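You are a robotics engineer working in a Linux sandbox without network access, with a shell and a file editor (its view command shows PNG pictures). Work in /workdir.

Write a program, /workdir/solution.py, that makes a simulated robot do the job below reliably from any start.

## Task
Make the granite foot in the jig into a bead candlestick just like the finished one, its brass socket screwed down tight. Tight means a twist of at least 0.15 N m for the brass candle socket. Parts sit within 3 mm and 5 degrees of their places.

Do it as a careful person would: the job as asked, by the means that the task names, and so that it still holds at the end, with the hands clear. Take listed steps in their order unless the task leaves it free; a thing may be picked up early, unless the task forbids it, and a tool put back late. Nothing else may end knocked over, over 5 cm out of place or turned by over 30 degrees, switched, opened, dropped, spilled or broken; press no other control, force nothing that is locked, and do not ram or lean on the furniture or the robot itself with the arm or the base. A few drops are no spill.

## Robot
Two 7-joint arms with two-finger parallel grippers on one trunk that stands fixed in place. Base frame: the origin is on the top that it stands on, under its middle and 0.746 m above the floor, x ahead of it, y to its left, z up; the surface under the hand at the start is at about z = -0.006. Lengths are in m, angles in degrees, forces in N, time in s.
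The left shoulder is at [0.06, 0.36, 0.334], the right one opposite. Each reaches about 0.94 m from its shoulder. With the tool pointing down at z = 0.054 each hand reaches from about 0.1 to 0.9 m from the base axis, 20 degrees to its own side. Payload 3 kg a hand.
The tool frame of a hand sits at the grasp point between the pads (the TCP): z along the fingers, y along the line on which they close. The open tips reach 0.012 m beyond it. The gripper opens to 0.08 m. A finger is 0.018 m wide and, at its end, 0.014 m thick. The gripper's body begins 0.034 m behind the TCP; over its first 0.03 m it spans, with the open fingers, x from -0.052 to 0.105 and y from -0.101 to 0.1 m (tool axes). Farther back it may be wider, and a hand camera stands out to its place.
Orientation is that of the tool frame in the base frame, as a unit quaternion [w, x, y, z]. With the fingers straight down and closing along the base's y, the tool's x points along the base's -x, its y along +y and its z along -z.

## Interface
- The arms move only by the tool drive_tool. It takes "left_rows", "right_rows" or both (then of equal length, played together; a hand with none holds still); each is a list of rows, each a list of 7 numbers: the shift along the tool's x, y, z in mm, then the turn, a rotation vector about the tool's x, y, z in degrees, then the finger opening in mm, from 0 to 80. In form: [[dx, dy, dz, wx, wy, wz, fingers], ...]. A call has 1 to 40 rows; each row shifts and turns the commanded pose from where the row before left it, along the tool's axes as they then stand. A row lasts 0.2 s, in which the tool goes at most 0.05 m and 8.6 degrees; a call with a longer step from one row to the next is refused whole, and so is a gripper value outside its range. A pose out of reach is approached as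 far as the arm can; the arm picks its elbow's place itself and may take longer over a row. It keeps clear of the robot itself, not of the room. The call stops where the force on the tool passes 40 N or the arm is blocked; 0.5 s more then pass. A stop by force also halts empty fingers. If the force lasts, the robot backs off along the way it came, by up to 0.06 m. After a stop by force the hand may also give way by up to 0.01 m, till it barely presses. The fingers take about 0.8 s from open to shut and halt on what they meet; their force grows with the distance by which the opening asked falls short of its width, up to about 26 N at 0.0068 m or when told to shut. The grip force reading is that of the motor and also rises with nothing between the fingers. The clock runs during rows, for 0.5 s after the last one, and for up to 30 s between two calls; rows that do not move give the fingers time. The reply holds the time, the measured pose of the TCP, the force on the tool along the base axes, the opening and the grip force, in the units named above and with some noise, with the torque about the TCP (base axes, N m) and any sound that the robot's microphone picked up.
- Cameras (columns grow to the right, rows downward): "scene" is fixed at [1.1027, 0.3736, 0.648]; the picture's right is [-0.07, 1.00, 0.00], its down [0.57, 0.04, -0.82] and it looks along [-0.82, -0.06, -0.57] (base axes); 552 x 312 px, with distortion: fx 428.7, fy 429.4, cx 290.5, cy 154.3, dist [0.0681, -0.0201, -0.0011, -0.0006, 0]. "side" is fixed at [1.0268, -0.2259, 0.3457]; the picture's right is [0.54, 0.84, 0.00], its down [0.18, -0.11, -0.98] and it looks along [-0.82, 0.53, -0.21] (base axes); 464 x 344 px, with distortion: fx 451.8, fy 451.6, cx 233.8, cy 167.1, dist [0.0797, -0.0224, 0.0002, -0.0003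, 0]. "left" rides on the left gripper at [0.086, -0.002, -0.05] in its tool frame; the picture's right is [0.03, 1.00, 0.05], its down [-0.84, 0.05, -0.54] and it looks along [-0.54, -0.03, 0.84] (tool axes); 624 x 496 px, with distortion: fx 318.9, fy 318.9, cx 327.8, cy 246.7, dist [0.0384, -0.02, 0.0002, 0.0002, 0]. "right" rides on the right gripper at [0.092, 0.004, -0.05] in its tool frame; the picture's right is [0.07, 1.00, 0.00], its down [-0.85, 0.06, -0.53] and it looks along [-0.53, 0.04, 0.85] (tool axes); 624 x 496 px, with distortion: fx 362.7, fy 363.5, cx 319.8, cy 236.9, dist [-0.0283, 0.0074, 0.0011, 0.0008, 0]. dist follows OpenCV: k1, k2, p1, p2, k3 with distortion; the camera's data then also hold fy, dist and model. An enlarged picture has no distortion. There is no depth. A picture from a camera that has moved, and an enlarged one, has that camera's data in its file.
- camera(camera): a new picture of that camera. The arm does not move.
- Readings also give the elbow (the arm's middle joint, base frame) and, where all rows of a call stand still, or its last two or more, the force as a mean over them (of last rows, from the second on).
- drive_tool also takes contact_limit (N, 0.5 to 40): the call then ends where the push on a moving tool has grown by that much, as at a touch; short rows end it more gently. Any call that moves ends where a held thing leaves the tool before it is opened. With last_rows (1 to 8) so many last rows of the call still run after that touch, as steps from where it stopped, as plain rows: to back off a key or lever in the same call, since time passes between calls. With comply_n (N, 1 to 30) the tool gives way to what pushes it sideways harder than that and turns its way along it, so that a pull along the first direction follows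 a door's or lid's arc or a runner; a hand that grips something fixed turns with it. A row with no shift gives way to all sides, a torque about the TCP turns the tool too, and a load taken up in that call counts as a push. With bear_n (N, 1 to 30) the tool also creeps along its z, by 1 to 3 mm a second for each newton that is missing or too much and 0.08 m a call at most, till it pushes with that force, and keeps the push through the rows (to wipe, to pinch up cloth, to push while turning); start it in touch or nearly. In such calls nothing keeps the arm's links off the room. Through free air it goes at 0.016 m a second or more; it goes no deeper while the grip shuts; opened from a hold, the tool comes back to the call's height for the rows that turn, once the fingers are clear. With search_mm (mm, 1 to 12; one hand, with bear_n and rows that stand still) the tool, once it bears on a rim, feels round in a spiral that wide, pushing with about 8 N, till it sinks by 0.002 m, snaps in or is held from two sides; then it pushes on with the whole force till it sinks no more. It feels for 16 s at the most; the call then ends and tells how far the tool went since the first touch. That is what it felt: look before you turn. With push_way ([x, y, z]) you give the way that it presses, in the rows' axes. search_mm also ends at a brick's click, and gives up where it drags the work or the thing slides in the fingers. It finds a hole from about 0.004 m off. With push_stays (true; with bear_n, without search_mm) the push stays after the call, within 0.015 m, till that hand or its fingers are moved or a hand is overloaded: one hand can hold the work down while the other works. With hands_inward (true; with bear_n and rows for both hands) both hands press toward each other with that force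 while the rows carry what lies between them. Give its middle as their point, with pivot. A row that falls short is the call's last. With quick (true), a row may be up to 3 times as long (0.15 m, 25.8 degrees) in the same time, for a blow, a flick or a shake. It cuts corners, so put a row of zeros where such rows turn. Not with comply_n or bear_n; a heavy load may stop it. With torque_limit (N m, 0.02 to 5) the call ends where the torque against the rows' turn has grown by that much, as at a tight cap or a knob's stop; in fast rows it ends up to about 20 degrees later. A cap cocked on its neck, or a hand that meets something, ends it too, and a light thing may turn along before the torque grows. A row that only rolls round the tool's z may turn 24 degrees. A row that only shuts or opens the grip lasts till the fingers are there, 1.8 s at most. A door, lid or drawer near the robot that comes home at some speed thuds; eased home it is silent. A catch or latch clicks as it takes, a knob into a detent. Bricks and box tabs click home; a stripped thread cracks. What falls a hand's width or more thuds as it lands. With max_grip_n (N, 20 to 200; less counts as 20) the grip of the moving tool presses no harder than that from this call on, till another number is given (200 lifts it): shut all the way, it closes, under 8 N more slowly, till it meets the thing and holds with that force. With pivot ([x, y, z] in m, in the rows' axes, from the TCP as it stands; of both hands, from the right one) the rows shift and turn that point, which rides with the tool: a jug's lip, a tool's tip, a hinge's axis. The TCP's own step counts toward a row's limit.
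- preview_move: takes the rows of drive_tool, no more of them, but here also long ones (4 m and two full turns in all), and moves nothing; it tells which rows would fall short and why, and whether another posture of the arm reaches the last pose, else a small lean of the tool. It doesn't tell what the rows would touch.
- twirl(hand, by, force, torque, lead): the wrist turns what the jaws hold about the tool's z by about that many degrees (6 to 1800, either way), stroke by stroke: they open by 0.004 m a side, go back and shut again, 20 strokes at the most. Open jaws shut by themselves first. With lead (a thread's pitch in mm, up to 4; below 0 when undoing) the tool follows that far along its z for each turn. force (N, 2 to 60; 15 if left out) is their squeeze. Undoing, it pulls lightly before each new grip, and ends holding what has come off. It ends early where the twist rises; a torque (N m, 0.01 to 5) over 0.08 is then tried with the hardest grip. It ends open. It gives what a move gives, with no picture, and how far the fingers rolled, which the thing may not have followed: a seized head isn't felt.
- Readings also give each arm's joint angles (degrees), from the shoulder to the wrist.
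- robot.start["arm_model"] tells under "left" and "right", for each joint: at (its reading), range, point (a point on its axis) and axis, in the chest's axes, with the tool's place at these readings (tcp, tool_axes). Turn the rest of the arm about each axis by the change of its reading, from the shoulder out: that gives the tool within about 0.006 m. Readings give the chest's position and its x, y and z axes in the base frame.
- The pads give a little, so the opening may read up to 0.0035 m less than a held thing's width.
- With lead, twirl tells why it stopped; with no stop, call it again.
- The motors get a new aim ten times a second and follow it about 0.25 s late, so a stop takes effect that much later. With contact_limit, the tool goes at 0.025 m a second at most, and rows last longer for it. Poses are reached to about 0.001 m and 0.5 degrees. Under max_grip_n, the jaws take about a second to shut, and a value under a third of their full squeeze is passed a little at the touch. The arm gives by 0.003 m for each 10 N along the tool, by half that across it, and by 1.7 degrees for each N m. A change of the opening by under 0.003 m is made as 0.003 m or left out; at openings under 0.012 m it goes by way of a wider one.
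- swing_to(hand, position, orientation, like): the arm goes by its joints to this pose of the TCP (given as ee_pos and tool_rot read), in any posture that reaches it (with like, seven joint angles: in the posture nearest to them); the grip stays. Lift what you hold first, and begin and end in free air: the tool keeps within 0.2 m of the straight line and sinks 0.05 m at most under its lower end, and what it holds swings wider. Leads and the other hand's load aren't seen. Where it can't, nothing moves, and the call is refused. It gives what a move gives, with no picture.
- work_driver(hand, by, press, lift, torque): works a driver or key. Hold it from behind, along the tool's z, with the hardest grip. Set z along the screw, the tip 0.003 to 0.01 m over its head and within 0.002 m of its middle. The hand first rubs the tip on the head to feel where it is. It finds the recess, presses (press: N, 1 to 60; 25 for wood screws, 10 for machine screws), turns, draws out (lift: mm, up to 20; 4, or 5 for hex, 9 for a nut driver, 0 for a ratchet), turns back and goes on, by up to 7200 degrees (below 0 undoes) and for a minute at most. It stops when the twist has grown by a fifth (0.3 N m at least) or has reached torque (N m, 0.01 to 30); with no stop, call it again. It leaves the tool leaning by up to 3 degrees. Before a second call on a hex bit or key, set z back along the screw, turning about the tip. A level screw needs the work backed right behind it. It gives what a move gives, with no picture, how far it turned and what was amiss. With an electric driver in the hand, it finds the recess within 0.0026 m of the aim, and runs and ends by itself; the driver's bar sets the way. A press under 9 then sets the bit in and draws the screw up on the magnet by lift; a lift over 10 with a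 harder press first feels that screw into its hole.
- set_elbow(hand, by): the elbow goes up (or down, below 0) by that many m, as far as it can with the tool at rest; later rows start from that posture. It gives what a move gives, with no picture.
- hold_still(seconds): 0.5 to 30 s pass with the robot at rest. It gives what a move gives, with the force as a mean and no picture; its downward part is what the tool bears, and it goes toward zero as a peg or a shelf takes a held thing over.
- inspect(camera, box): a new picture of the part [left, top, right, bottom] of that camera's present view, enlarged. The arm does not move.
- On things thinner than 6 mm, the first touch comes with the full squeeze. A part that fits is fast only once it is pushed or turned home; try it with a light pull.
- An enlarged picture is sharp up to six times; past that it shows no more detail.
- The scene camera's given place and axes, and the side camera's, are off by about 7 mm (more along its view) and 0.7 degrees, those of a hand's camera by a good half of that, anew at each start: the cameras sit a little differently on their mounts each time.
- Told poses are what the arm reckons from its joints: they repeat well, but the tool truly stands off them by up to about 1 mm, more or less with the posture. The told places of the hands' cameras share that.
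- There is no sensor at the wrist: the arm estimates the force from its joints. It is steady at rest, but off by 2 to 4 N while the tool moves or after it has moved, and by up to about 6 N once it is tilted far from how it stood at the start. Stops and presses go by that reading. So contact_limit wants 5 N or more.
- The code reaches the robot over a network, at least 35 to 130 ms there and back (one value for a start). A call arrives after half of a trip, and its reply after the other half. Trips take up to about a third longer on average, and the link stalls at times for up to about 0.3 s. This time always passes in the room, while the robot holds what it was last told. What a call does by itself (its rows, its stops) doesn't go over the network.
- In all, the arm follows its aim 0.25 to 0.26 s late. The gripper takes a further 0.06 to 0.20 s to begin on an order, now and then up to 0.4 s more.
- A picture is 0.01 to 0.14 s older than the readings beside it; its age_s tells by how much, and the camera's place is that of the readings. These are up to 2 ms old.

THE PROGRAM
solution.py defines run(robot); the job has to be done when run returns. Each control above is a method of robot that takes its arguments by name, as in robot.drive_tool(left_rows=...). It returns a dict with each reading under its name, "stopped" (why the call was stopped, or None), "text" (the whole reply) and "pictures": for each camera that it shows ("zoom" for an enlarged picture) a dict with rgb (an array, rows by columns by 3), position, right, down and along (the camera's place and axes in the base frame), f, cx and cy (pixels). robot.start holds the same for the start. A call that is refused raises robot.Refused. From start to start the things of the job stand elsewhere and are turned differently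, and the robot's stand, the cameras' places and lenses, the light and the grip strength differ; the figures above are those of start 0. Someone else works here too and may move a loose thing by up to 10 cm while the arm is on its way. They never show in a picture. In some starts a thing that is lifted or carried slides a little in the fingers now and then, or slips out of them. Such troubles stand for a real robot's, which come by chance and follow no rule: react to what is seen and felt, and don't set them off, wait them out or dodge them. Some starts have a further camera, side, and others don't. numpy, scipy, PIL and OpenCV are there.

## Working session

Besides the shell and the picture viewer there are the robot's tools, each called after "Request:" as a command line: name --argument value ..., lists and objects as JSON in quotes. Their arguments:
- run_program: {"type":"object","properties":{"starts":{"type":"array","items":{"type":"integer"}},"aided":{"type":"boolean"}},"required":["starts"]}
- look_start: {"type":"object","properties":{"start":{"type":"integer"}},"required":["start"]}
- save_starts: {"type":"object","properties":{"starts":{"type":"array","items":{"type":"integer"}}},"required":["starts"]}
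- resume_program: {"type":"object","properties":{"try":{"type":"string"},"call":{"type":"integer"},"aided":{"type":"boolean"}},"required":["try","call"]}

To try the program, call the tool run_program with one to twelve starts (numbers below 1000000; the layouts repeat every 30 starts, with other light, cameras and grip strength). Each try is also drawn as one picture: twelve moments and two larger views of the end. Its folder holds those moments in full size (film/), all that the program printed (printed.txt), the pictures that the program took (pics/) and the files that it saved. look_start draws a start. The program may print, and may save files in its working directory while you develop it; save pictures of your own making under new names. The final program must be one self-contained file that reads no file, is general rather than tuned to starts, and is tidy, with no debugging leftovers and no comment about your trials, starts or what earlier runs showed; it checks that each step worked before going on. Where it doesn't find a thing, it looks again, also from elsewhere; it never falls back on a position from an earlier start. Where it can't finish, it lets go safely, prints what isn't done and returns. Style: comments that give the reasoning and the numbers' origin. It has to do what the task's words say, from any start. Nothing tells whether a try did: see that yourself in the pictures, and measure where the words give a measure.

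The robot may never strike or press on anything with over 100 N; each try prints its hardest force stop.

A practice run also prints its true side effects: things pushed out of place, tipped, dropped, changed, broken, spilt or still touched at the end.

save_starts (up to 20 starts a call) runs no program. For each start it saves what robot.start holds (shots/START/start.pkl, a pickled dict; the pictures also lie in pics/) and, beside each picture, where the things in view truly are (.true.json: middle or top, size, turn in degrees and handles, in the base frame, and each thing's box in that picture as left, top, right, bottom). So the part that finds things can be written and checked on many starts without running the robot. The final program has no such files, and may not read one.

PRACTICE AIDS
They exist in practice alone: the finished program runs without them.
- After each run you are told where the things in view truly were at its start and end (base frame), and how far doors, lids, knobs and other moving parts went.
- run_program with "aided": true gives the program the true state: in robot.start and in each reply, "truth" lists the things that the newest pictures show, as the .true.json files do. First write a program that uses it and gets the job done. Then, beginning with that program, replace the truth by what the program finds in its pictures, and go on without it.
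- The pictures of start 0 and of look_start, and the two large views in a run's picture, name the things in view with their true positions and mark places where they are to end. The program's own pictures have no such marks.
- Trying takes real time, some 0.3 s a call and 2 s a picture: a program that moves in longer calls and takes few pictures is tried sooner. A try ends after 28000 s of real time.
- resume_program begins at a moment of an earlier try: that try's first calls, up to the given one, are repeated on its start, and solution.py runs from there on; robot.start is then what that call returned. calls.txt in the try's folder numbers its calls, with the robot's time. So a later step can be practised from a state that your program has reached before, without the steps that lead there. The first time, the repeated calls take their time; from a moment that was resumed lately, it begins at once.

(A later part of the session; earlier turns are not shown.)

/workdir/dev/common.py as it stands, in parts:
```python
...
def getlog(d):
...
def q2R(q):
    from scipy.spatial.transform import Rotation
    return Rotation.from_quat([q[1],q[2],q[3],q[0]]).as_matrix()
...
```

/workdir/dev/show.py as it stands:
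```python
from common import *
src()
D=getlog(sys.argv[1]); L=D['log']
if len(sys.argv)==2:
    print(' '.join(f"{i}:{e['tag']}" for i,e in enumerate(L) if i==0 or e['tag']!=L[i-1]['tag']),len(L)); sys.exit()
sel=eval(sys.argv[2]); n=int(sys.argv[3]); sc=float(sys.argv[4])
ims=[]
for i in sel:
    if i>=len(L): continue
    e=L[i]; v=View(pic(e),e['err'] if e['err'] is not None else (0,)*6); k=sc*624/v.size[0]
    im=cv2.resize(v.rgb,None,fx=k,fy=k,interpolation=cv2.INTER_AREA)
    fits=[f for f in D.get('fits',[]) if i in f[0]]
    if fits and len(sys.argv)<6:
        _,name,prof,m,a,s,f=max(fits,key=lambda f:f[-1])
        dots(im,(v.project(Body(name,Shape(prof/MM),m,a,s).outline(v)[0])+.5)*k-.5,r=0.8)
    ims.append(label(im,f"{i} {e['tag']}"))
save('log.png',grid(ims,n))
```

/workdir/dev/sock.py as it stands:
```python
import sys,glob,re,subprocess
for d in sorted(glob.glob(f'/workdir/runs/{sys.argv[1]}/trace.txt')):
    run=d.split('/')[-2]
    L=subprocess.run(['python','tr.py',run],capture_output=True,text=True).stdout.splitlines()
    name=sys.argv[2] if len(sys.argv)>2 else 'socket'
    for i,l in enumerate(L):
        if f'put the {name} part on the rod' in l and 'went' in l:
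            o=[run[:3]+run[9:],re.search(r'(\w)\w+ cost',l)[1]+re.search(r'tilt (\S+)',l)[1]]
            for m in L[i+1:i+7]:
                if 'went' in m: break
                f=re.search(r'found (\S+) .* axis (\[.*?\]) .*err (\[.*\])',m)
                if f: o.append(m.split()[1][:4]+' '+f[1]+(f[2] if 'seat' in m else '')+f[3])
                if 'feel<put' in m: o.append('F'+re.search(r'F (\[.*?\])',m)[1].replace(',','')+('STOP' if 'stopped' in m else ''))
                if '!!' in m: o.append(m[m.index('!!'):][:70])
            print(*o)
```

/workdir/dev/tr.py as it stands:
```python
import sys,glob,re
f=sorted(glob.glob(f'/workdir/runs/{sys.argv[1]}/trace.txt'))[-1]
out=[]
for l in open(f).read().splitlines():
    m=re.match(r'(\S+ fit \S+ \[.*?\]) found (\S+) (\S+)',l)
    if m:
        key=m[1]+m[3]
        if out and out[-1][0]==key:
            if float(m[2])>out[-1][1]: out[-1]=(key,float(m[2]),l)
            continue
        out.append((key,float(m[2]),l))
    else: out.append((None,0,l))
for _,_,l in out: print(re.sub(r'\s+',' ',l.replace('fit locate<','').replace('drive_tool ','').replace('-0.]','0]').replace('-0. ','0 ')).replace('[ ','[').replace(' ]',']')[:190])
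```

Request:
run_program --starts '[46,53,57,58,61,77,69,71,73,80,85,72]' --aided true

```text
start 46: the program ran to its end; ended at 889 s after 419 calls; force stops 0; side effects: none; picture: runs/032_start46/film.png
truly, at the start (base frame, m): teal clay bead middle [0.407, 0.231, 0.01], turned -109.0 degrees; cream clay bead middle [0.282, -0.084, 0.007], turned -30.0 degrees; red clay bead middle [0.386, 0.183, 0.011], turned -34.0 degrees; yellow clay bead middle [0.191, 0.285, 0.008], turned -111.0 degrees; blue clay bead middle [0.162, 0.037, 0.008], turned -79.0 degrees; enamel drip pan middle [0.469, 0.158, 0.003], turned 97.0 degrees; brass candle socket middle [0.372, 0.308, 0.011], turned -44.0 degrees; finished candlestick middle [0.46, -0.058, 0.087], turned -106.0 degrees; sample sign middle [0.586, 0.149, 0.015], turned -171.0 degrees; green clay bead middle [0.277, 0.323, 0.011], turned -163.0 degrees; purple clay bead middle [0.474, 0.278, 0.01], turned 166.0 degrees
truly, at the end (base frame, m): teal clay bead middle [0.23, 0.143, 0.044], turned 146.0 degrees; cream clay bead middle [0.231, 0.143, 0.066], turned -12.0 degrees; red clay bead middle [0.23, 0.143, 0.09], turned 8.0 degrees; yellow clay bead middle [0.23, 0.143, 0.114], turned 137.0 degrees; blue clay bead middle [0.23, 0.143, 0.136], turned -157.0 degrees; enamel drip pan middle [0.23, 0.143, 0.151], turned 155.0 degrees; brass candle socket middle [0.23, 0.143, 0.167], turned 118.0 degrees
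Setback: the yellow part stopped 0.2 mm past the rod's tip.
The candlestick is built and its socket is tight.
real 1655 cpu 148 889/149

start 53: the program ran to its end; ended at 810 s after 406 calls; force stops 0; side effects: none; picture: runs/032_start53/film.png
truly, at the start (base frame, m): teal clay bead middle [0.214, 0.178, 0.011], turned -159.0 degrees; cream clay bead middle [0.101, -0.146, 0.008], turned 88.0 degrees; red clay bead middle [0.404, 0.103, 0.012], turned -73.0 degrees; yellow clay bead middle [0.273, 0.215, 0.009], turned 103.0 degrees; blue clay bead middle [0.107, 0.093, 0.009], turned -158.0 degrees; enamel drip pan middle [0.252, -0.132, 0.003], turned 67.0 degrees; brass candle socket middle [0.258, 0.141, 0.012], turned -101.0 degrees; letter o block middle [0.506, 0.521, 0.008], turned 39.0 degrees; letter s block middle [0.557, 0.552, 0.012], turned -135.0 degrees; letter d block middle [0.478, 0.628, 0.008], turned 60.0 degrees; letter y block middle [0.564, 0.451, 0.009], turned 46.0 degrees; letter h block middle [0.632, 0.486, 0.009], turned 70.0 degrees; letter d block middle [0.616, 0.621, 0.008], turned -155.0 degrees; letter a block middle [0.694, 0.55, 0.01], turned 29.0 degrees; letter e block middle [0.667, 0.364, 0.01], turned 95.0 degrees
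truly, at the end (base frame, m): teal clay bead middle [0.199, 0.032, 0.047], turned -157.0 degrees; cream clay bead middle [0.198, 0.032, 0.072], turned 38.0 degrees; red clay bead middle [0.198, 0.032, 0.097], turned -28.0 degrees; yellow clay bead middle [0.199, 0.032, 0.124], turned 91.0 degrees; blue clay bead middle [0.198, 0.032, 0.147], turned 162.0 degrees; enamel drip pan middle [0.199, 0.032, 0.164], turned 43.0 degrees; brass candle socket middle [0.198, 0.032, 0.181], turned 131.0 degrees
The candlestick is built and its socket is tight.
real 1434 cpu 165 810/138

start 57: the program ran to its end; ended at 848 s after 435 calls; force stops 0; side effects: none; picture: runs/032_start57/film.png
truly, at the start (base frame, m): teal clay bead middle [0.448, -0.07, 0.012], turned -125.0 degrees; cream clay bead middle [0.106, -0.232, 0.009], turned -37.0 degrees; red clay bead middle [0.242, -0.252, 0.014], turned 179.0 degrees; yellow clay bead middle [0.19, -0.268, 0.01], turned -19.0 degrees; blue clay bead middle [0.557, -0.192, 0.01], turned 153.0 degrees; enamel drip pan middle [0.466, -0.374, 0.005], turned -162.0 degrees; brass candle socket middle [0.26, -0.105, 0.014], turned -28.0 degrees; sample sign middle [0.449, -0.522, 0.018], turned 113.0 degrees; green clay bead middle [0.484, -0.284, 0.014], turned 162.0 degrees; purple clay bead middle [0.629, -0.304, 0.012], turned 113.0 degrees; finished candlestick middle [0.251, -0.433, 0.098], turned 161.0 degrees; granite foot middle [0.358, -0.179, 0.083], turned 142.0 degrees; swift leaflet middle [0.692, -0.796, 0.126], turned 57.0 degrees
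truly, at the end (base frame, m): teal clay bead middle [0.358, -0.179, 0.046], turned -122.0 degrees; cream clay bead middle [0.358, -0.18, 0.068], turned -63.0 degrees; red clay bead middle [0.358, -0.179, 0.091], turned -175.0 degrees; yellow clay bead middle [0.358, -0.179, 0.115], turned 0.0 degrees; blue clay bead middle [0.358, -0.179, 0.137], turned 98.0 degrees; enamel drip pan middle [0.358, -0.179, 0.152], turned -166.0 degrees; brass candle socket middle [0.358, -0.179, 0.168], turned 47.0 degrees
The candlestick is built and its socket is tight.
real 1476 cpu 155 848/146

start 58: the program ran to its end; ended at 742 s after 384 calls; force stops 0; side effects: none; picture: runs/032_start58/film.png
truly, at the start (base frame, m): teal clay bead middle [0.662, -0.22, 0.003], turned -86.0 degrees; cream clay bead middle [0.23, -0.224, 0.0], turned 73.0 degrees; red clay bead middle [0.451, -0.103, 0.005], turned -113.0 degrees; yellow clay bead middle [0.344, -0.167, 0.001], turned -78.0 degrees; blue clay bead middle [0.279, -0.322, 0.001], turned 32.0 degrees; enamel drip pan middle [0.502, -0.42, -0.004], turned -151.0 degrees; brass candle socket middle [0.574, -0.064, 0.004], turned -148.0 degrees; finished candlestick middle [0.232, -0.438, 0.09], turned 151.0 degrees; sample sign middle [0.457, -0.624, 0.008], turned 139.0 degrees; granite foot middle [0.424, -0.243, 0.075], turned 140.0 degrees; green clay bead middle [0.583, -0.33, 0.005], turned 172.0 degrees; purple clay bead middle [0.639, -0.395, 0.003], turned 104.0 degrees
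truly, at the end (base frame, m): teal clay bead middle [0.424, -0.243, 0.037], turned -167.0 degrees; cream clay bead middle [0.424, -0.243, 0.059], turned 79.0 degrees; red clay bead middle [0.425, -0.243, 0.083], turned -135.0 degrees; yellow clay bead middle [0.424, -0.243, 0.108], turned -117.0 degrees; blue clay bead middle [0.424, -0.243, 0.129], turned 53.0 degrees; enamel drip pan middle [0.424, -0.243, 0.145], turned -124.0 degrees; brass candle socket middle [0.424, -0.243, 0.161], turned -136.0 degrees
Setback: the fingers shut to 0 mm, which is not the teal part's width.
The candlestick is built and its socket is tight.
real 1443 cpu 155 741/145

start 61: the program ran to its end; ended at 930 s after 519 calls; force stops 0; side effects: none; picture: runs/032_start61/film.png
truly, at the start (base frame, m): teal clay bead middle [0.391, 0.459, 0.007], turned -63.0 degrees; cream clay bead middle [0.493, 0.277, 0.004], turned 41.0 degrees; red clay bead middle [0.372, 0.29, 0.008], turned 174.0 degrees; yellow clay bead middle [0.342, 0.749, 0.005], turned -111.0 degrees; blue clay bead middle [0.299, 0.208, 0.005], turned 7.0 degrees; enamel drip pan middle [0.426, 0.592, 0.0], turned -23.0 degrees; brass candle socket middle [0.197, 0.288, 0.008], turned -73.0 degrees; finished candlestick middle [0.585, 0.478, 0.081], turned -68.0 degrees; granite foot middle [0.268, 0.405, 0.078], turned -92.0 degrees; letter o block middle [0.403, -0.139, 0.016], turned -78.0 degrees; sample sign middle [0.515, 0.658, 0.014], turned -128.0 degrees; green clay bead middle [0.175, 0.549, 0.008], turned -52.0 degrees; letter d block middle [0.446, -0.233, 0.007], turned -77.0 degrees
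truly, at the end (base frame, m): teal clay bead middle [0.269, 0.405, 0.04], turned -98.0 degrees; cream clay bead middle [0.269, 0.405, 0.062], turned 26.0 degrees; red clay bead middle [0.269, 0.405, 0.086], turned -172.0 degrees; yellow clay bead middle [0.269, 0.405, 0.11], turned -64.0 degrees; blue clay bead middle [0.269, 0.405, 0.132], turned 31.0 degrees; enamel drip pan middle [0.269, 0.405, 0.147], turned -166.0 degrees; brass candle socket middle [0.268, 0.405, 0.163], turned 118.0 degrees
The blue part slipped out of the fingers.
Setback: the right hand fell short of its aim.
The candlestick is built and its socket is tight.
real 1645 cpu 165 930/158

start 77: the program ran to its end; ended at 739 s after 426 calls; force stops 0; side effects: none; picture: runs/032_start77/film.png
truly, at the start (base frame, m): teal clay bead middle [0.211, 0.302, 0.012], turned -148.0 degrees; cream clay bead middle [0.184, 0.474, 0.008], turned 117.0 degrees; red clay bead middle [0.476, 0.668, 0.013], turned 160.0 degrees; yellow clay bead middle [0.18, 0.402, 0.009], turned 9.0 degrees; blue clay bead middle [0.197, 0.548, 0.009], turned 7.0 degrees; enamel drip pan middle [0.428, 0.414, 0.004], turned -132.0 degrees; brass candle socket middle [0.35, 0.63, 0.013], turned 109.0 degrees; green clay bead middle [0.225, 0.655, 0.013], turned -46.0 degrees; purple clay bead middle [0.284, 0.797, 0.012], turned -89.0 degrees; letter o block middle [0.352, -0.068, 0.016], turned 89.0 degrees; letter d block middle [0.428, -0.157, 0.009], turned -99.0 degrees; letter y block middle [0.278, -0.028, 0.009], turned -108.0 degrees; letter s block middle [0.34, -0.151, 0.019], turned -101.0 degrees
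truly, at the end (base frame, m): teal clay bead middle [0.313, 0.495, 0.049], turned -162.0 degrees; cream clay bead middle [0.313, 0.494, 0.074], turned 99.0 degrees; red clay bead middle [0.313, 0.494, 0.1], turned 83.0 degrees; yellow clay bead middle [0.313, 0.494, 0.127], turned 33.0 degrees; blue clay bead middle [0.313, 0.494, 0.151], turned -29.0 degrees; enamel drip pan middle [0.313, 0.494, 0.168], turned -86.0 degrees; brass candle socket middle [0.312, 0.495, 0.185], turned 158.0 degrees
The candlestick is built and its socket is tight.
real 1390 cpu 151 738/143

start 69: the program ran to its end; ended at 703 s after 374 calls; force stops 0; side effects: none; picture: runs/032_start69/film.png
truly, at the start (base frame, m): teal clay bead middle [0.318, -0.02, 0.005], turned -50.0 degrees; cream clay bead middle [0.474, -0.078, 0.003], turned 25.0 degrees; red clay bead middle [0.254, -0.182, 0.007], turned -44.0 degrees; yellow clay bead middle [0.519, -0.348, 0.004], turned -18.0 degrees; blue clay bead middle [0.454, -0.315, 0.004], turned -63.0 degrees; enamel drip pan middle [0.319, -0.237, -0.002], turned -6.0 degrees; brass candle socket middle [0.581, -0.066, 0.007], turned 169.0 degrees; sample sign middle [0.431, -0.566, 0.012], turned 121.0 degrees; granite foot middle [0.407, -0.179, 0.076], turned 141.0 degrees; purple clay bead middle [0.627, -0.369, 0.005], turned -169.0 degrees; finished candlestick middle [0.213, -0.418, 0.09], turned 117.0 degrees; green clay bead middle [0.52, -0.282, 0.007], turned 178.0 degrees
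truly, at the end (base frame, m): teal clay bead middle [0.407, -0.179, 0.039], turned -69.0 degrees; cream clay bead middle [0.407, -0.179, 0.061], turned 21.0 degrees; red clay bead middle [0.407, -0.179, 0.084], turned -30.0 degrees; yellow clay bead middle [0.407, -0.179, 0.108], turned 29.0 degrees; blue clay bead middle [0.407, -0.179, 0.129], turned -11.0 degrees; enamel drip pan middle [0.407, -0.179, 0.144], turned 0.0 degrees; brass candle socket middle [0.407, -0.179, 0.16], turned -126.0 degrees
The candlestick is built and its socket is tight.
real 1361 cpu 141 703/138

start 71: the program ran to its end; ended at 457 s after 268 calls; force stops 0; side effects: none; picture: runs/032_start71/film.png
truly, at the start (base frame, m): teal clay bead middle [0.089, -0.067, 0.006], turned 65.0 degrees; cream clay bead middle [0.061, 0.064, 0.003], turned -180.0 degrees; red clay bead middle [0.04, -0.088, 0.008], turned 62.0 degrees; yellow clay bead middle [0.361, -0.195, 0.004], turned -118.0 degrees; blue clay bead middle [0.215, 0.095, 0.004], turned 171.0 degrees; enamel drip pan middle [0.251, 0.234, -0.001], turned -153.0 degrees; brass candle socket middle [0.446, 0.039, 0.007], turned -125.0 degrees; finished candlestick middle [0.543, 0.061, 0.089], turned -79.0 degrees; sample sign middle [0.395, 0.247, 0.013], turned -61.0 degrees
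truly, at the end (base frame, m): teal clay bead middle [0.224, 0.002, 0.041], turned 27.0 degrees; cream clay bead middle [0.224, 0.002, 0.064], turned -177.0 degrees; red clay bead middle [0.088, -0.025, 0.008], turned 62.0 degrees; yellow clay bead middle [0.361, -0.195, 0.004], turned -118.0 degrees; blue clay bead middle [0.215, 0.095, 0.004], turned 171.0 degrees; enamel drip pan middle [0.251, 0.234, -0.001], turned -153.0 degrees; brass candle socket middle [0.446, 0.039, 0.007], turned -125.0 degrees
Setback: the red part is no longer where it was seen.
Setback: could not get into place to grip the red part: no posture is clear.
Setback: could not get into place to grip the red part: no posture is clear.
Setback: could not get into place to grip the red part: no posture is clear.
Setback: could not get into place to grip the red part: no posture is clear.
Setback: could not get into place to grip the red part: no posture is clear.
Setback: could not get into place to grip the red part: no posture is clear.
Setback: could not get into place to grip the red part: no posture is clear.
Setback: could not get into place to grip the red part: no posture is clear.
Setback: could not get into place to grip the red part: no posture is clear.
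Stopped because the red part could not be put on. Not done: red, yellow, blue, pan, socket and its tightening, final check.
real 1052 cpu 215 457/154

start 73: the program ran to its end; ended at 1185 s after 954 calls; force stops 0; side effects: cs cream on the floor; picture: runs/032_start73/film.png
truly, at the start (base frame, m): teal clay bead middle [0.202, 0.092, 0.011], turned -74.0 degrees; cream clay bead middle [0.128, -0.123, 0.008], turned -26.0 degrees; red clay bead middle [0.392, 0.088, 0.012], turned 13.0 degrees; yellow clay bead middle [0.082, 0.068, 0.009], turned -143.0 degrees; blue clay bead middle [0.082, 0.158, 0.009], turned -18.0 degrees; enamel drip pan middle [0.188, -0.276, 0.004], turned -72.0 degrees; brass candle socket middle [0.241, -0.138, 0.012], turned -133.0 degrees; purple clay bead middle [0.374, -0.253, 0.011], turned -166.0 degrees; green clay bead middle [0.338, -0.093, 0.012], turned 178.0 degrees
truly, at the end (base frame, m): teal clay bead middle [0.177, -0.043, 0.044], turned -64.0 degrees; cream clay bead middle [-0.273, 4.848, -0.729], turned -121.0 degrees; red clay bead middle [0.178, -0.043, 0.07], turned -49.0 degrees; yellow clay bead middle [0.082, 0.068, 0.009], turned -143.0 degrees; blue clay bead middle [0.082, 0.158, 0.009], turned -18.0 degrees; enamel drip pan middle [0.188, -0.276, 0.004], turned -72.0 degrees; brass candle socket middle [0.241, -0.138, 0.012], turned -133.0 degrees
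Setback: the red part has tipped in the fingers.
Setback: the red part has tipped in the fingers.
Setback: could not get into place to grip the red part: no posture is clear.
Setback: could not get into place to grip the red part: there is no free way for the left arm.
Setback: could not get into place to grip the red part: no posture is clear.
Setback: did not find the red part.
Setback: did not find the red part.
Stopped because the red part could not be put on. Not done: red, yellow, blue, pan, socket and its tightening, final check.
real 1838 cpu 343 1184/600

start 80: the program ran to its end; ended at 857 s after 463 calls; force stops 0; side effects: none; picture: runs/032_start80/film.png
truly, at the start (base frame, m): teal clay bead middle [0.368, 0.123, 0.004], turned 103.0 degrees; cream clay bead middle [0.328, -0.12, 0.001], turned -61.0 degrees; red clay bead middle [0.201, -0.161, 0.006], turned -37.0 degrees; yellow clay bead middle [0.403, 0.057, 0.002], turned 47.0 degrees; blue clay bead middle [0.282, 0.206, 0.002], turned 173.0 degrees; enamel drip pan middle [0.428, -0.033, -0.003], turned 124.0 degrees; brass candle socket middle [0.478, -0.154, 0.006], turned -135.0 degrees; sample sign middle [0.549, 0.155, 0.01], turned -26.0 degrees; finished candlestick middle [0.561, -0.022, 0.078], turned -90.0 degrees; purple clay bead middle [0.301, 0.29, 0.004], turned -64.0 degrees; green clay bead middle [0.267, 0.14, 0.006], turned -141.0 degrees; swift leaflet middle [0.562, 0.634, 0.128], turned 174.0 degrees; granite foot middle [0.281, -0.013, 0.077], turned -92.0 degrees
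truly, at the end (base frame, m): teal clay bead middle [0.281, -0.012, 0.039], turned 139.0 degrees; cream clay bead middle [0.281, -0.013, 0.061], turned -32.0 degrees; red clay bead middle [0.281, -0.012, 0.085], turned -1.0 degrees; yellow clay bead middle [0.281, -0.012, 0.11], turned 11.0 degrees; blue clay bead middle [0.281, -0.012, 0.131], turned -142.0 degrees; enamel drip pan middle [0.281, -0.012, 0.147], turned -128.0 degrees; brass candle socket middle [0.28, -0.013, 0.163], turned 107.0 degrees
Setback: not every bead of the candlestick is clear.
Setback: the yellow part is no longer where it was seen.
Setback: the pan part stopped -0.9 mm past the rod's tip.
Setback: the pan part has tipped in the fingers.
Setback: the socket is not seen down on the pan.
Setback: the socket is not seen down on the pan.
Setback: the socket is not seen down on the pan.
Setback: the socket is not seen down on the pan.
Stopped because the socket is not seen down on the pan. Not done: final check.
real 1602 cpu 183 856/177

start 85: the program ran to its end; ended at 2355 s after 800 calls; force stops 0; side effects: none; picture: runs/032_start85/film.png
truly, at the start (base frame, m): teal clay bead middle [0.345, -0.012, 0.01], turned -130.0 degrees; cream clay bead middle [0.075, -0.202, 0.007], turned 3.0 degrees; red clay bead middle [0.272, 0.184, 0.012], turned 179.0 degrees; yellow clay bead middle [0.054, -0.064, 0.008], turned 119.0 degrees; blue clay bead middle [0.286, 0.114, 0.008], turned -159.0 degrees; enamel drip pan middle [0.269, -0.195, 0.002], turned -71.0 degrees; brass candle socket middle [0.164, -0.243, 0.012], turned 137.0 degrees; letter e block middle [0.628, 0.324, 0.007], turned 52.0 degrees; letter y block middle [0.564, 0.363, 0.007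], turned 59.0 degrees; letter d block middle [0.704, 0.321, 0.008], turned 88.0 degrees; letter h block middle [0.63, 0.434, 0.007], turned 56.0 degrees; letter o block middle [0.523, 0.43, 0.007], turned 50.0 degrees; letter s block middle [0.571, 0.479, 0.009], turned 44.0 degrees; letter a block middle [0.687, 0.472, 0.008], turned 55.0 degrees; letter d block middle [0.62, 0.55, 0.008], turned -102.0 degrees; letter d block middle [0.531, 0.555, 0.008], turned 58.0 degrees
truly, at the end (base frame, m): teal clay bead middle [0.201, -0.033, 0.047], turned -138.0 degrees; cream clay bead middle [0.201, -0.034, 0.072], turned -24.0 degrees; red clay bead middle [0.201, -0.034, 0.098], turned 136.0 degrees; yellow clay bead middle [0.201, -0.033, 0.125], turned 140.0 degrees; blue clay bead middle [0.2, -0.033, 0.149], turned -109.0 degrees; enamel drip pan middle [0.2, -0.033, 0.166], turned -88.0 degrees; brass candle socket middle [0.201, -0.034, 0.183], turned -64.0 degrees
he socket part: there is no free way for the left arm.
Setback: could not get into place to grip the socket part: there is no free way for the right arm.
Setback: could not get into place to grip the socket part: there is no free way for the left arm.
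Setback: could not get into place to grip the socket part: there is no free way for the right arm.
Setback: could not get into place to grip the socket part: there is no free way for the left arm.
Setback: could not get into place to grip the socket part: there is no free way for the right arm.
Setback: the socket part could not be put on.
Setback: could not get into place to grip the socket part: there is no free way for the right arm.
Setback: could not get into place to grip the socket part: there is no free way for the right arm.
Setback: could not get into place to grip the socket part: there is no free way for the right arm.
Setback: could not get into place to grip the socket part: there is no free way for the right arm.
Setback: could not get into place to grip the socket part: there is no free way for the right arm.
Setback: could not get into place to grip the socket part: there is no free way for the right arm.
Setback: could not get into place to grip the socket part: there is no free way for the right arm.
Setback: could not get into place to grip the socket part: there is no free way for the right arm.
Setback: could not get into place to grip the socket part: there is no free way for the right arm.
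Setback: could not get into place to grip the socket part: there is no free way for the right arm.
Setback: the socket part could not be put on.
Setback: could not get into place to grip the socket part: there is no free way for the right arm.
Setback: could not get into place to grip the socket part: there is no free way for the right arm.
Setback: could not get into place to grip the socket part: there is no free way for the right arm.
Setback: could not get into place to grip the socket part: there is no free way for the right arm.
Setback: could not get into place to grip the socket part: there is no free way for the right arm.
Setback: could not get into place to grip the socket part: there is no free way for the right arm.
Setback: could not get into place to grip the socket part: there is no free way for the right arm.
Setback: could not get into place to grip the socket part: there is no free way for the right arm.
The candlestick is built and its socket is tight.
real 3749 cpu 1715 2355/286

start 72: the program ran to its end; ended at 3580 s after 3034 calls; force stops 0; side effects: none; picture: runs/032_start72/film.png
truly, at the start (base frame, m): teal clay bead middle [0.341, 0.046, 0.007], turned -133.0 degrees; cream clay bead middle [0.202, 0.344, 0.004], turned 139.0 degrees; red clay bead middle [0.312, 0.238, 0.009], turned -95.0 degrees; yellow clay bead middle [0.325, 0.379, 0.005], turned 146.0 degrees; blue clay bead middle [0.252, 0.015, 0.005], turned -168.0 degrees; enamel drip pan middle [0.482, 0.29, 0.0], turned -2.0 degrees; brass candle socket middle [0.352, 0.139, 0.009], turned 47.0 degrees; purple clay bead middle [0.442, 0.404, 0.007], turned -100.0 degrees; finished candlestick middle [0.468, 0.04, 0.094], turned -109.0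 degrees; green clay bead middle [0.267, 0.338, 0.009], turned -107.0 degrees; sample sign middle [0.534, 0.234, 0.012], turned -150.0 degrees; granite foot middle [0.193, 0.175, 0.082], turned -134.0 degrees
truly, at the end (base frame, m): teal clay bead middle [0.194, 0.175, 0.043], turned -102.0 degrees; cream clay bead middle [0.195, 0.175, 0.066], turned 123.0 degrees; red clay bead middle [0.195, 0.176, 0.091], turned -89.0 degrees; yellow clay bead middle [0.194, 0.175, 0.116], turned 82.0 degrees; blue clay bead middle [0.194, 0.175, 0.139], turned -165.0 degrees; enamel drip pan middle [0.194, 0.175, 0.155], turned 164.0 degrees; brass candle socket middle [0.203, 0.181, 0.171], turned 30.0 degrees
Setback: the fingers shut to 0 mm, which is not the pan part's width.
Setback: the socket part has tipped in the fingers.
Setback: the socket part is no longer where it was seen.
Setback: could not get into place to grip the socket part: there is no free way for the left arm.
Setback: the socket part is no longer where it was seen.
Setback: could not get into place to grip the socket part: there is no free way for the left arm.
Setback: did not find the socket part.
Setback: did not find the socket part.
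Setback: the socket part could not be put on.
Setback: did not find the socket part.
Setback: did not find the socket part.
Setback: the socket part could not be put on.
Setback: did not find the socket part.
Setback: did not find the socket part.
Setback: the socket part could not be put on.
Setback: did not find the socket part.
Setback: did not find the socket part.
Setback: the socket part could not be put on.
Setback: did not find the socket part.
Setback: did not find the socket part.
Stopped because the socket part could not be put on. Not done: socket and its tightening, final check.
real 5352 cpu 1838 3580/2271
```

```bash
cd /workdir/dev; python tr.py 032_start73 2>/dev/null| awk '/added teal/{f=1} /added cream/{f=0} f' | cut -c1-200 | tail -16; echo; python tr.py 032_start72 2>/dev/null | awk '/added pan/{f=1} f' | head -28 | cut -c1-200; python sock.py '032*' | cut -c1-170
```

```text
195/79 scan 0.59
195/79 clutter 0
232/79 went grip the cream part left cost 9.3 tilt -8 True [75. 17. 4. 141. 19. 21. -95.] gap 9.0 
234/79 fingers<pick at [152.2 -113.6 78.4] w 34.8 g 0.1 F [0.5, -0.2, -2.3] 
234/80 fit_resting [79] found 0.77 cream at [127.2 -122.9 7.9] axis [-0.01 0. 1.] s 0.951 err [-0.8 0.1 -0.1]
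234/80 colour cream 1.00
239/80 feel<pick at [126. -123.7 14.5] w 34.8 g 0.0 F [-1.2, -0.3, 0.4] 
240/80 fingers<pick at [126. -123.6 14.4] w 23.5 g 17.8 F [-1.1, -0.4, 0.6] 
245/80 went put the cream part on the rod left cost 4.7 tilt -8 195 [77. -13. 1. 144. 11. 49. -95.] gap 45.0 
247/82 put_on_rod [80, 81] found 0.62 thread at [176.7 -43. 151.7] axis [0. 0. 1.] s 0.966 err [-0.3 0 0.3]
247/83 look_at_held [82] found 0.70 cream at [117.4 -28. 253.1] axis [-0.3 -0.12 0.95] s 0.945 err [-8.6 -1. -5.9]
255/83 feel<put_on_rod at [184.6 -40.8 125.1] w 23.2 g 17.0 F [0.3, -0.9, -0.3] 
256/83 fingers<release at [183.8 -41.2 125.2] w 35.4 g 0.1 F [-0.5, 0.3, -0.4] 
260/83 move<leave at [183.7 -41.5 222.8] w 35.4 g 0.0 F [-1.6, -1.5, -2.3] thud 
264/84 on_seat [83] found 0.45 cream at [180. -40.7 63.8] axis [-0.11 0.01 0.99] s 0.943 err [500. -4597.7 792.8]
264/84 colour cream 0.11

492/127 == added pan
494/127 went look down left cost 0.3 tilt 33 300 [39. -2. 2. 117. -10. 96. -17.] gap 45.0 
494/132 fit_resting [131] found 0.65 socket at [351.9 140.2 7.8] axis [-0.68 -0.73 0.01] s 1.014 err [-0.1 1.2 -1.2]
494/132 colour socket 0.96
494/132 scan 0.65
494/132 clutter 8
518/132 went grip the socket part right cost 2.8 tilt -24 True [76. 28. -15. 136. -1. -6. 19.] gap 17.4 
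519/132 fingers<pick at [346.7 134.3 77.7] w 42.9 g 0.1 F [0.3, 0.6, 0.5] 
519/133 fit_resting [132] found 0.57 socket at [352.2 140.2 7.8] axis [-0.69 -0.72 0.] s 1.021 err [0.2 1.2 -1.2]
519/133 colour socket 0.95
523/133 feel<pick at [346.4 133.3 11.7] w 42.9 g 0.0 F [-0.5, 1.9, 0.4] 
525/133 fingers<pick at [346.4 133.3 11.3] w 28.5 g 19.2 F [-0.5, 1.9, 0.4] 
534/133 went put the socket part on the rod right cost 1.8 tilt 66 345 [49. 33. 3. 104. 56. 86. 40.] gap 11.4 
536/135 put_on_rod [133, 134] found 0.74 thread at [193.8 175.8 156.1] axis [0. 0. 1.] s 1.038 err [-0.2 0.8 -2.]
536/136 look_at_held [135] found 0.45 socket at [249.9 131.3 180.] axis [0.2 0.03 0.98] s 1.010 err [-3.1 -0.7 0]
536/136 !! put_on_rod<add the socket part has tipped in the fingers
540/136 went put the socket part on the rod right cost 1.8 tilt 55 30 [62. 50. 0. 66. 31. 111. 28.] gap 8.6 
541/138 put_on_rod [136, 137] found 0.76 thread at [194.2 175.7 156.4] axis [0. 0. 1.] s 1.037 err [0.2 0.7 -1.7]
541/139 look_at_held [138] found 0.44 socket at [261.7 178.9 189.5] axis [0.05 -0.01 1.] s 1.010 err [-2.3 -2.1 -1.5]
551/139 feel_for_hole<put_on_rod at [202.3 178.5 180.1] w 28.5 g 19.4 F [0.6, -0.7, 2.0] stopped in row 3 (right hand): it sank and bears again, or is held fro 
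552/139 fingers<release at [202.3 178.5 180.1] w 40.3 g 0.0 F [0.5, -0.8, 1.7] 
556/140 on_seat [139] found 0.06 socket at [194.5 178. 172.4] axis [0.01 -0.04 1.] s 1.009 err [-8.5 -3. 1.4]
556/140 colour socket 0.82
561/140 went look from the side right cost 0.8 tilt -12 180 [62. 9. 4. 109. 11. 67. -119.] gap 45.0 
564/141 went look from the side right cost 0.8 tilt -12 90 [77. -16. -4. 142. 4. 42. -20.] gap 45.0 
564/142 on_seat [140, 141] found 0.04 socket at [195.9 175.8 176.7] axis [-0.01 0.01 1.] s 1.009 err [-7.1 -5.2 5.7]
564/142 colour socket 0.64
568/142 went look down right cost 0.5 tilt 33 210 [67. -10. -2. 137. -38. 30. -116.] gap 45.0 
03246 r90 put_ 0.49[-0.1 0.3 0.5] look 0.53[0.5 0.5 0.3] on_s 0.69[0. 0 1.][1.3 0.5 1.4]
03253 r-42 put_ 0.58[0.1 0.1 -0.1] look 0.70[0.2 0.3 0.2] on_s 0.69[0. 0. 1.][0.3 0.3 -0.2]
03257 l89 put_ 0.58[-0.2 0.4 -0.8] look 0.52[0.2 1.2 -0.8] on_s 0.61[0.01 0. 1.][1.4 0.6 0.3]
03258 r66 put_ 0.61[0 1. -1.3] look 0.56[0.1 1. -0.8] on_s 0.57[0 0.01 1.][1.1 0.9 1.]
03261 r90 put_ 0.63[0.4 -1.5 0.5] look 0.48[0.7 -0.4 -0.4] !! move<leave the right hand fell short of its aim
03269 l65 put_ 0.50[-0.5 -0.5 0.] look 0.40[0.6 0.9 1.7] on_s 0.58[0. 0. 1.][0.5 0 1.7]
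03272 r66 put_ 0.74[-0.2 0.8 -2.] look 0.45[-3.1 -0.7 0] !! put_on_rod<add the socket part has tipped in the fingers
03272 r55 put_ 0.76[0.2 0.7 -1.7] look 0.44[-2.3 -2.1 -1.5] on_s 0.06[0.01 -0.04 1.][-8.5 -3. 1.4]
03277 l90 put_ 0.46[0.8 -0.2 -0.9] look 0.57[0.7 -0.6 -0.4] on_s 0.65[0 0 1.][1.4 1.1 1.3]
03280 r90 put_ 0.44[-0.6 0.7 -0.2] look 0.57[0.2 -0.3 1.8] on_s 0.65[0 0 1.][1.3 -2. 3.]
03285 r51 put_ 0.60[0.5 -0.3 0.4] look 0.49[-0.4 -0.9 -0.2] on_s 0.46[0.01 0 1.][0.1 0.1 0.5]
```

```bash
cd /workdir/dev && python show.py 032_start73 "[82,83]" 2 0.7; cp ../view/log.png /tmp/a.png; python show.py 032_start73 "[82]" 1 0.7 x; cp ../view/log.png /tmp/a2.png; python show.py 032_start72 "[135,138,139]" 3 0.7; cp ../view/log.png /tmp/b.png; python show.py 032_start72 "[135,138,140]" 3 0.7 x; python -c "
import cv2,numpy as np
r=cv2.imread
cv2.imwrite('/workdir/view/log.png',np.vstack([np.hstack([r('/tmp/a2.png'),r('/tmp/a.png')]),r('/tmp/b.png'),r('/workdir/view/log.png')]))"
python - <<'EOF'
from common import *
for run,k,ii in (('032_start73','cream',(79,80,82)),('032_start72','socket',(132,133,135,138,139))):
    L=getlog(run)['log']
    for i in ii:
        e=L[i]; h=e['hand']; t=e['truth'][k]; R=q2R(e['reading'][h+'_tool_rot'])
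        print(run,i,t['centre'],'tilt',t['tilt'],'in tool',((np.array(t['centre'])-e['reading'][h+'_ee_pos'])@R*1e3).round(1),e['reading'][h+'_width'])
EOF
grep "look_at_held" ../runs/032_start73/trace.txt | grep cream | cut -c1-150;  grep "look_at_held" ../runs/032_start72/trace.txt | grep "\[138\]" | cut -c1-150
```

```text
032_start73 79 [0.128, -0.123, 0.008] tilt 0 in tool [-15.9  -1.3  73.3] 0.0348
032_start73 80 [0.139, -0.074, 0.26] tilt 0 in tool [ 2.4 -0.   6.4] 0.0235
032_start73 82 [0.126, -0.027, 0.259] tilt 0 in tool [2.6 0.7 6.4] 0.0235
032_start72 132 [0.352, 0.139, 0.009] tilt 90 in tool [21.5 -0.9 65.6] 0.0429
032_start72 133 [0.266, 0.18, 0.181] tilt 0 in tool [-4.5  0.4  5.9] 0.0285
032_start72 135 [0.253, 0.132, 0.18] tilt 0 in tool [-5.8  0.5  6.5] 0.0285
032_start72 138 [0.264, 0.181, 0.191] tilt 12 in tool [-5.1  0.1  6.2] 0.0285
032_start72 139 [0.203, 0.181, 0.171] tilt 0 in tool [-13.4  27.2  77.9] 0.0403
247/83 fit locate<look_at_held [82] found 0.36 cream at [123.1 -27.3 257.1] axis [0.64 0.13 0.76] s 0.946 err [-2.9 -0.3 -1.9]
247/83 fit locate<look_at_held [82] found 0.35 cream at [127.4 -26.  259.9] axis [0.59 0.17 0.79] s 0.945 err [1.4 1.  0.9]
247/83 fit locate<look_at_held [82] found 0.43 cream at [122.8 -28.  257.3] axis [0.55 0.06 0.83] s 0.945 err [-3.2 -1.  -1.7]
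247/83 fit locate<look_at_held [82] found 0.41 cream at [121.2 -26.5 256.5] axis [0.5  0.2  0.84] s 0.944 err [-4.8  0.5 -2.5]
247/83 fit locate<look_at_held [82] found 0.67 cream at [136.3 -24.2 266.1] axis [0.37 0.08 0.92] s 0.943 err [10.3  2.8  7.1]
247/83 fit locate<look_at_held [82] found 0.42 cream at [121.5 -27.7 256.6] axis [0.36 0.06 0.93] s 0.944 err [-4.5 -0.7 -2.4]
247/83 fit locate<look_at_held [82] found 0.54 cream at [125.8 -26.4 259.4] axis [0.19 0.04 0.98] s 0.943 err [-0.2  0.6  0.4]
247/83 fit locate<look_at_held [82] found 0.52 cream at [115.5 -28.5 252.4] axis [0.11 0.04 0.99] s 0.943 err [-10.5  -1.5  -6.6]
247/83 fit locate<look_at_held [82] found 0.59 cream at [125.5 -26.6 259.1] axis [ 0.16 -0.    0.99] s 0.942 err [-0.5  0.4  0.1]
247/83 fit locate<look_at_held [82] found 0.63 cream at [116.  -28.4 252.9] axis [ 0.05 -0.03  1.  ] s 0.944 err [-10.   -1.4  -6.1]
247/83 fit locate<look_at_held [82] found 0.58 cream at [121.4 -27.4 256.4] axis [-0.01 -0.03  1.  ] s 0.944 err [-4.6 -0.4 -2.6]
247/83 fit locate<look_at_held [82] found 0.59 cream at [125.4 -26.6 258.9] axis [-0.02 -0.02  1.  ] s 0.942 err [-0.6  0.4 -0.1]
247/83 fit locate<look_at_held [82] found 0.62 cream at [126.1 -26.4 259.2] axis [-0.13 -0.03  0.99] s 0.943 err [0.1 0.6 0.2]
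247/83 fit locate<look_at_held [82] found 0.63 cream at [117.6 -28.  253.6] axis [-0.19 -0.09  0.98] s 0.946 err [-8.4 -1.  -5.4]
247/83 fit locate<look_at_held [82] found 0.69 cream at [117.3 -28.  253. ] axis [-0.29 -0.11  0.95] s 0.945 err [-8.7 -1.  -6. ]
247/83 fit locate<look_at_held [82] found 0.53 cream at [122.8 -27.4 256.7] axis [-0.22 -0.07  0.97] s 0.945 err [-3.2 -0.4 -2.3]
247/83 fit locate<look_at_held [82] found 0.70 cream at [117.4 -28.  253.1] axis [-0.3  -0.12  0.95] s 0.945 err [-8.6 -1.  -5.9]
247/83 fit locate<look_at_held [82] found 0.52 cream at [120.1 -27.8 254.8] axis [-0.27 -0.04  0.96] s 0.942 err [-5.9 -0.8 -4.2]
247/83 fit locate<look_at_held [82] found 0.47 cream at [118.4 -27.6 252.6] axis [-0.49 -0.17  0.85] s 0.946 err [-7.6 -0.6 -6.4]
247/83 fit locate<look_at_held [82] found 0.36 cream at [134.4 -22.4 262.2] axis [-0.5  -0.17  0.85] s 0.945 err [8.4 4.6 3.2]
247/83 fit locate<look_at_held [82] found 0.50 cream at [117.1 -28.  252.6] axis [-0.63 -0.21  0.75] s 0.944 err [-8.9 -1.  -6.4]
247/83 fit locate<look_at_held [82] found 0.60 cream at [127.2 -24.4 257.6] axis [-0.53 -0.13  0.84] s 0.943 err [ 1.2  2.6 -1.4]
541/139 fit locate<look_at_held [138] found 0.09 socket at [270.7 182.8 195.8] axis [-0.58 -0.22  0.78] s 1.010 err [6.7 1.8 4.8]
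541/139 fit locate<look_at_held [138] found 0.11 socket at [269.5 183.9 186.9] axis [-0.5  -0.31  0.81] s 1.007 err [ 5.5  2.9 -4.1]
541/139 fit locate<look_at_held [138] found 0.22 socket at [272.  184.  187.9] axis [-0.46 -0.24  0.86] s 1.010 err [ 8.   3.  -3.1]
541/139 fit locate<look_at_held [138] found 0.29 socket at [267.  181.9 192.1] axis [-0.27 -0.19  0.94] s 1.007 err [3.  0.9 1.1]
541/139 fit locate<look_at_held [138] found 0.19 socket at [271.9 183.9 185.9] axis [-0.44 -0.22  0.87] s 1.015 err [ 7.9  2.9 -5.1]
541/139 fit locate<look_at_held [138] found 0.17 socket at [267.  181.4 191.1] axis [-0.28 -0.15  0.95] s 1.012 err [3.  0.4 0.1]
541/139 fit locate<look_at_held [138] found 0.40 socket at [265.7 181.1 190.3] axis [-0.19 -0.14  0.97] s 1.011 err [ 1.7  0.1 -0.7]
541/139 fit locate<look_at_held [138] found 0.16 socket at [264.3 182.3 177.7] axis [-0.2  -0.18  0.96] s 1.011 err [  0.3   1.3 -13.3]
541/139 fit locate<look_at_held [138] found 0.42 socket at [265.1 179.7 189.7] axis [-0.15 -0.05  0.99] s 1.011 err [ 1.1 -1.3 -1.3]
541/139 fit locate<look_at_held [138] found 0.27 socket at [262.1 179.4 206. ] axis [-0.13 -0.03  0.99] s 1.012 err [-1.9 -1.6 15. ]
541/139 fit locate<look_at_held [138] found 0.44 socket at [261.7 178.9 189.5] axis [ 0.05 -0.01  1.  ] s 1.010 err [-2.3 -2.1 -1.5]
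541/139 fit locate<look_at_held [138] found 0.20 socket at [261.4 179.1 187.4] axis [ 0.05 -0.01  1.  ] s 1.014 err [-2.6 -1.9 -3.6]
541/139 fit locate<look_at_held [138] found 0.41 socket at [261.1 178.4 189.9] axis [0.08 0.02 1.  ] s 1.010 err [-2.9 -2.6 -1.1]
541/139 fit locate<look_at_held [138] found 0.17 socket at [261.1 178.2 187.8] axis [0.07 0.04 1.  ] s 1.014 err [-2.9 -2.8 -3.2]
541/139 fit locate<look_at_held [138] found 0.13 socket at [257.1 176.7 180.4] axis [0.24 0.13 0.96] s 1.012 err [ -6.9  -4.3 -10.6]
541/139 fit locate<look_at_held [138] found 0.32 socket at [259.5 178.5 190.6] axis [0.17 0.01 0.99] s 1.009 err [-4.5 -2.5 -0.4]
541/139 fit locate<look_at_held [138] found 0.12 socket at [254.5 175.4 180.7] axis [0.36 0.18 0.91] s 1.011 err [ -9.5  -5.6 -10.3]
541/139 fit locate<look_at_held [138] found 0.17 socket at [255.8 176.2 184.5] axis [0.32 0.14 0.94] s 1.008 err [-8.2 -4.8 -6.5]
541/139 fit locate<look_at_held [138] found 0.13 socket at [252.9 173.3 186.7] axis [0.44 0.26 0.86] s 1.009 err [-11.1  -7.7  -4.3]
541/139 fit locate<look_at_held [138] found 0.10 socket at [251.2 173.9 181.5] axis [0.49 0.25 0.83] s 1.010 err [-12.8  -7.1  -9.5]
541/139 fit locate<look_at_held [138] found 0.13 socket at [261.9 181.4 176.4] axis [0.51 0.35 0.79] s 1.010 err [ -2.1   0.4 -14.6]
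541/139 fit locate<look_at_held [138] found 0.10 socket at [250.2 171.6 183.3] axis [0.54 0.32 0.78] s 1.011 err [-13.8  -9.4  -7.7]
```

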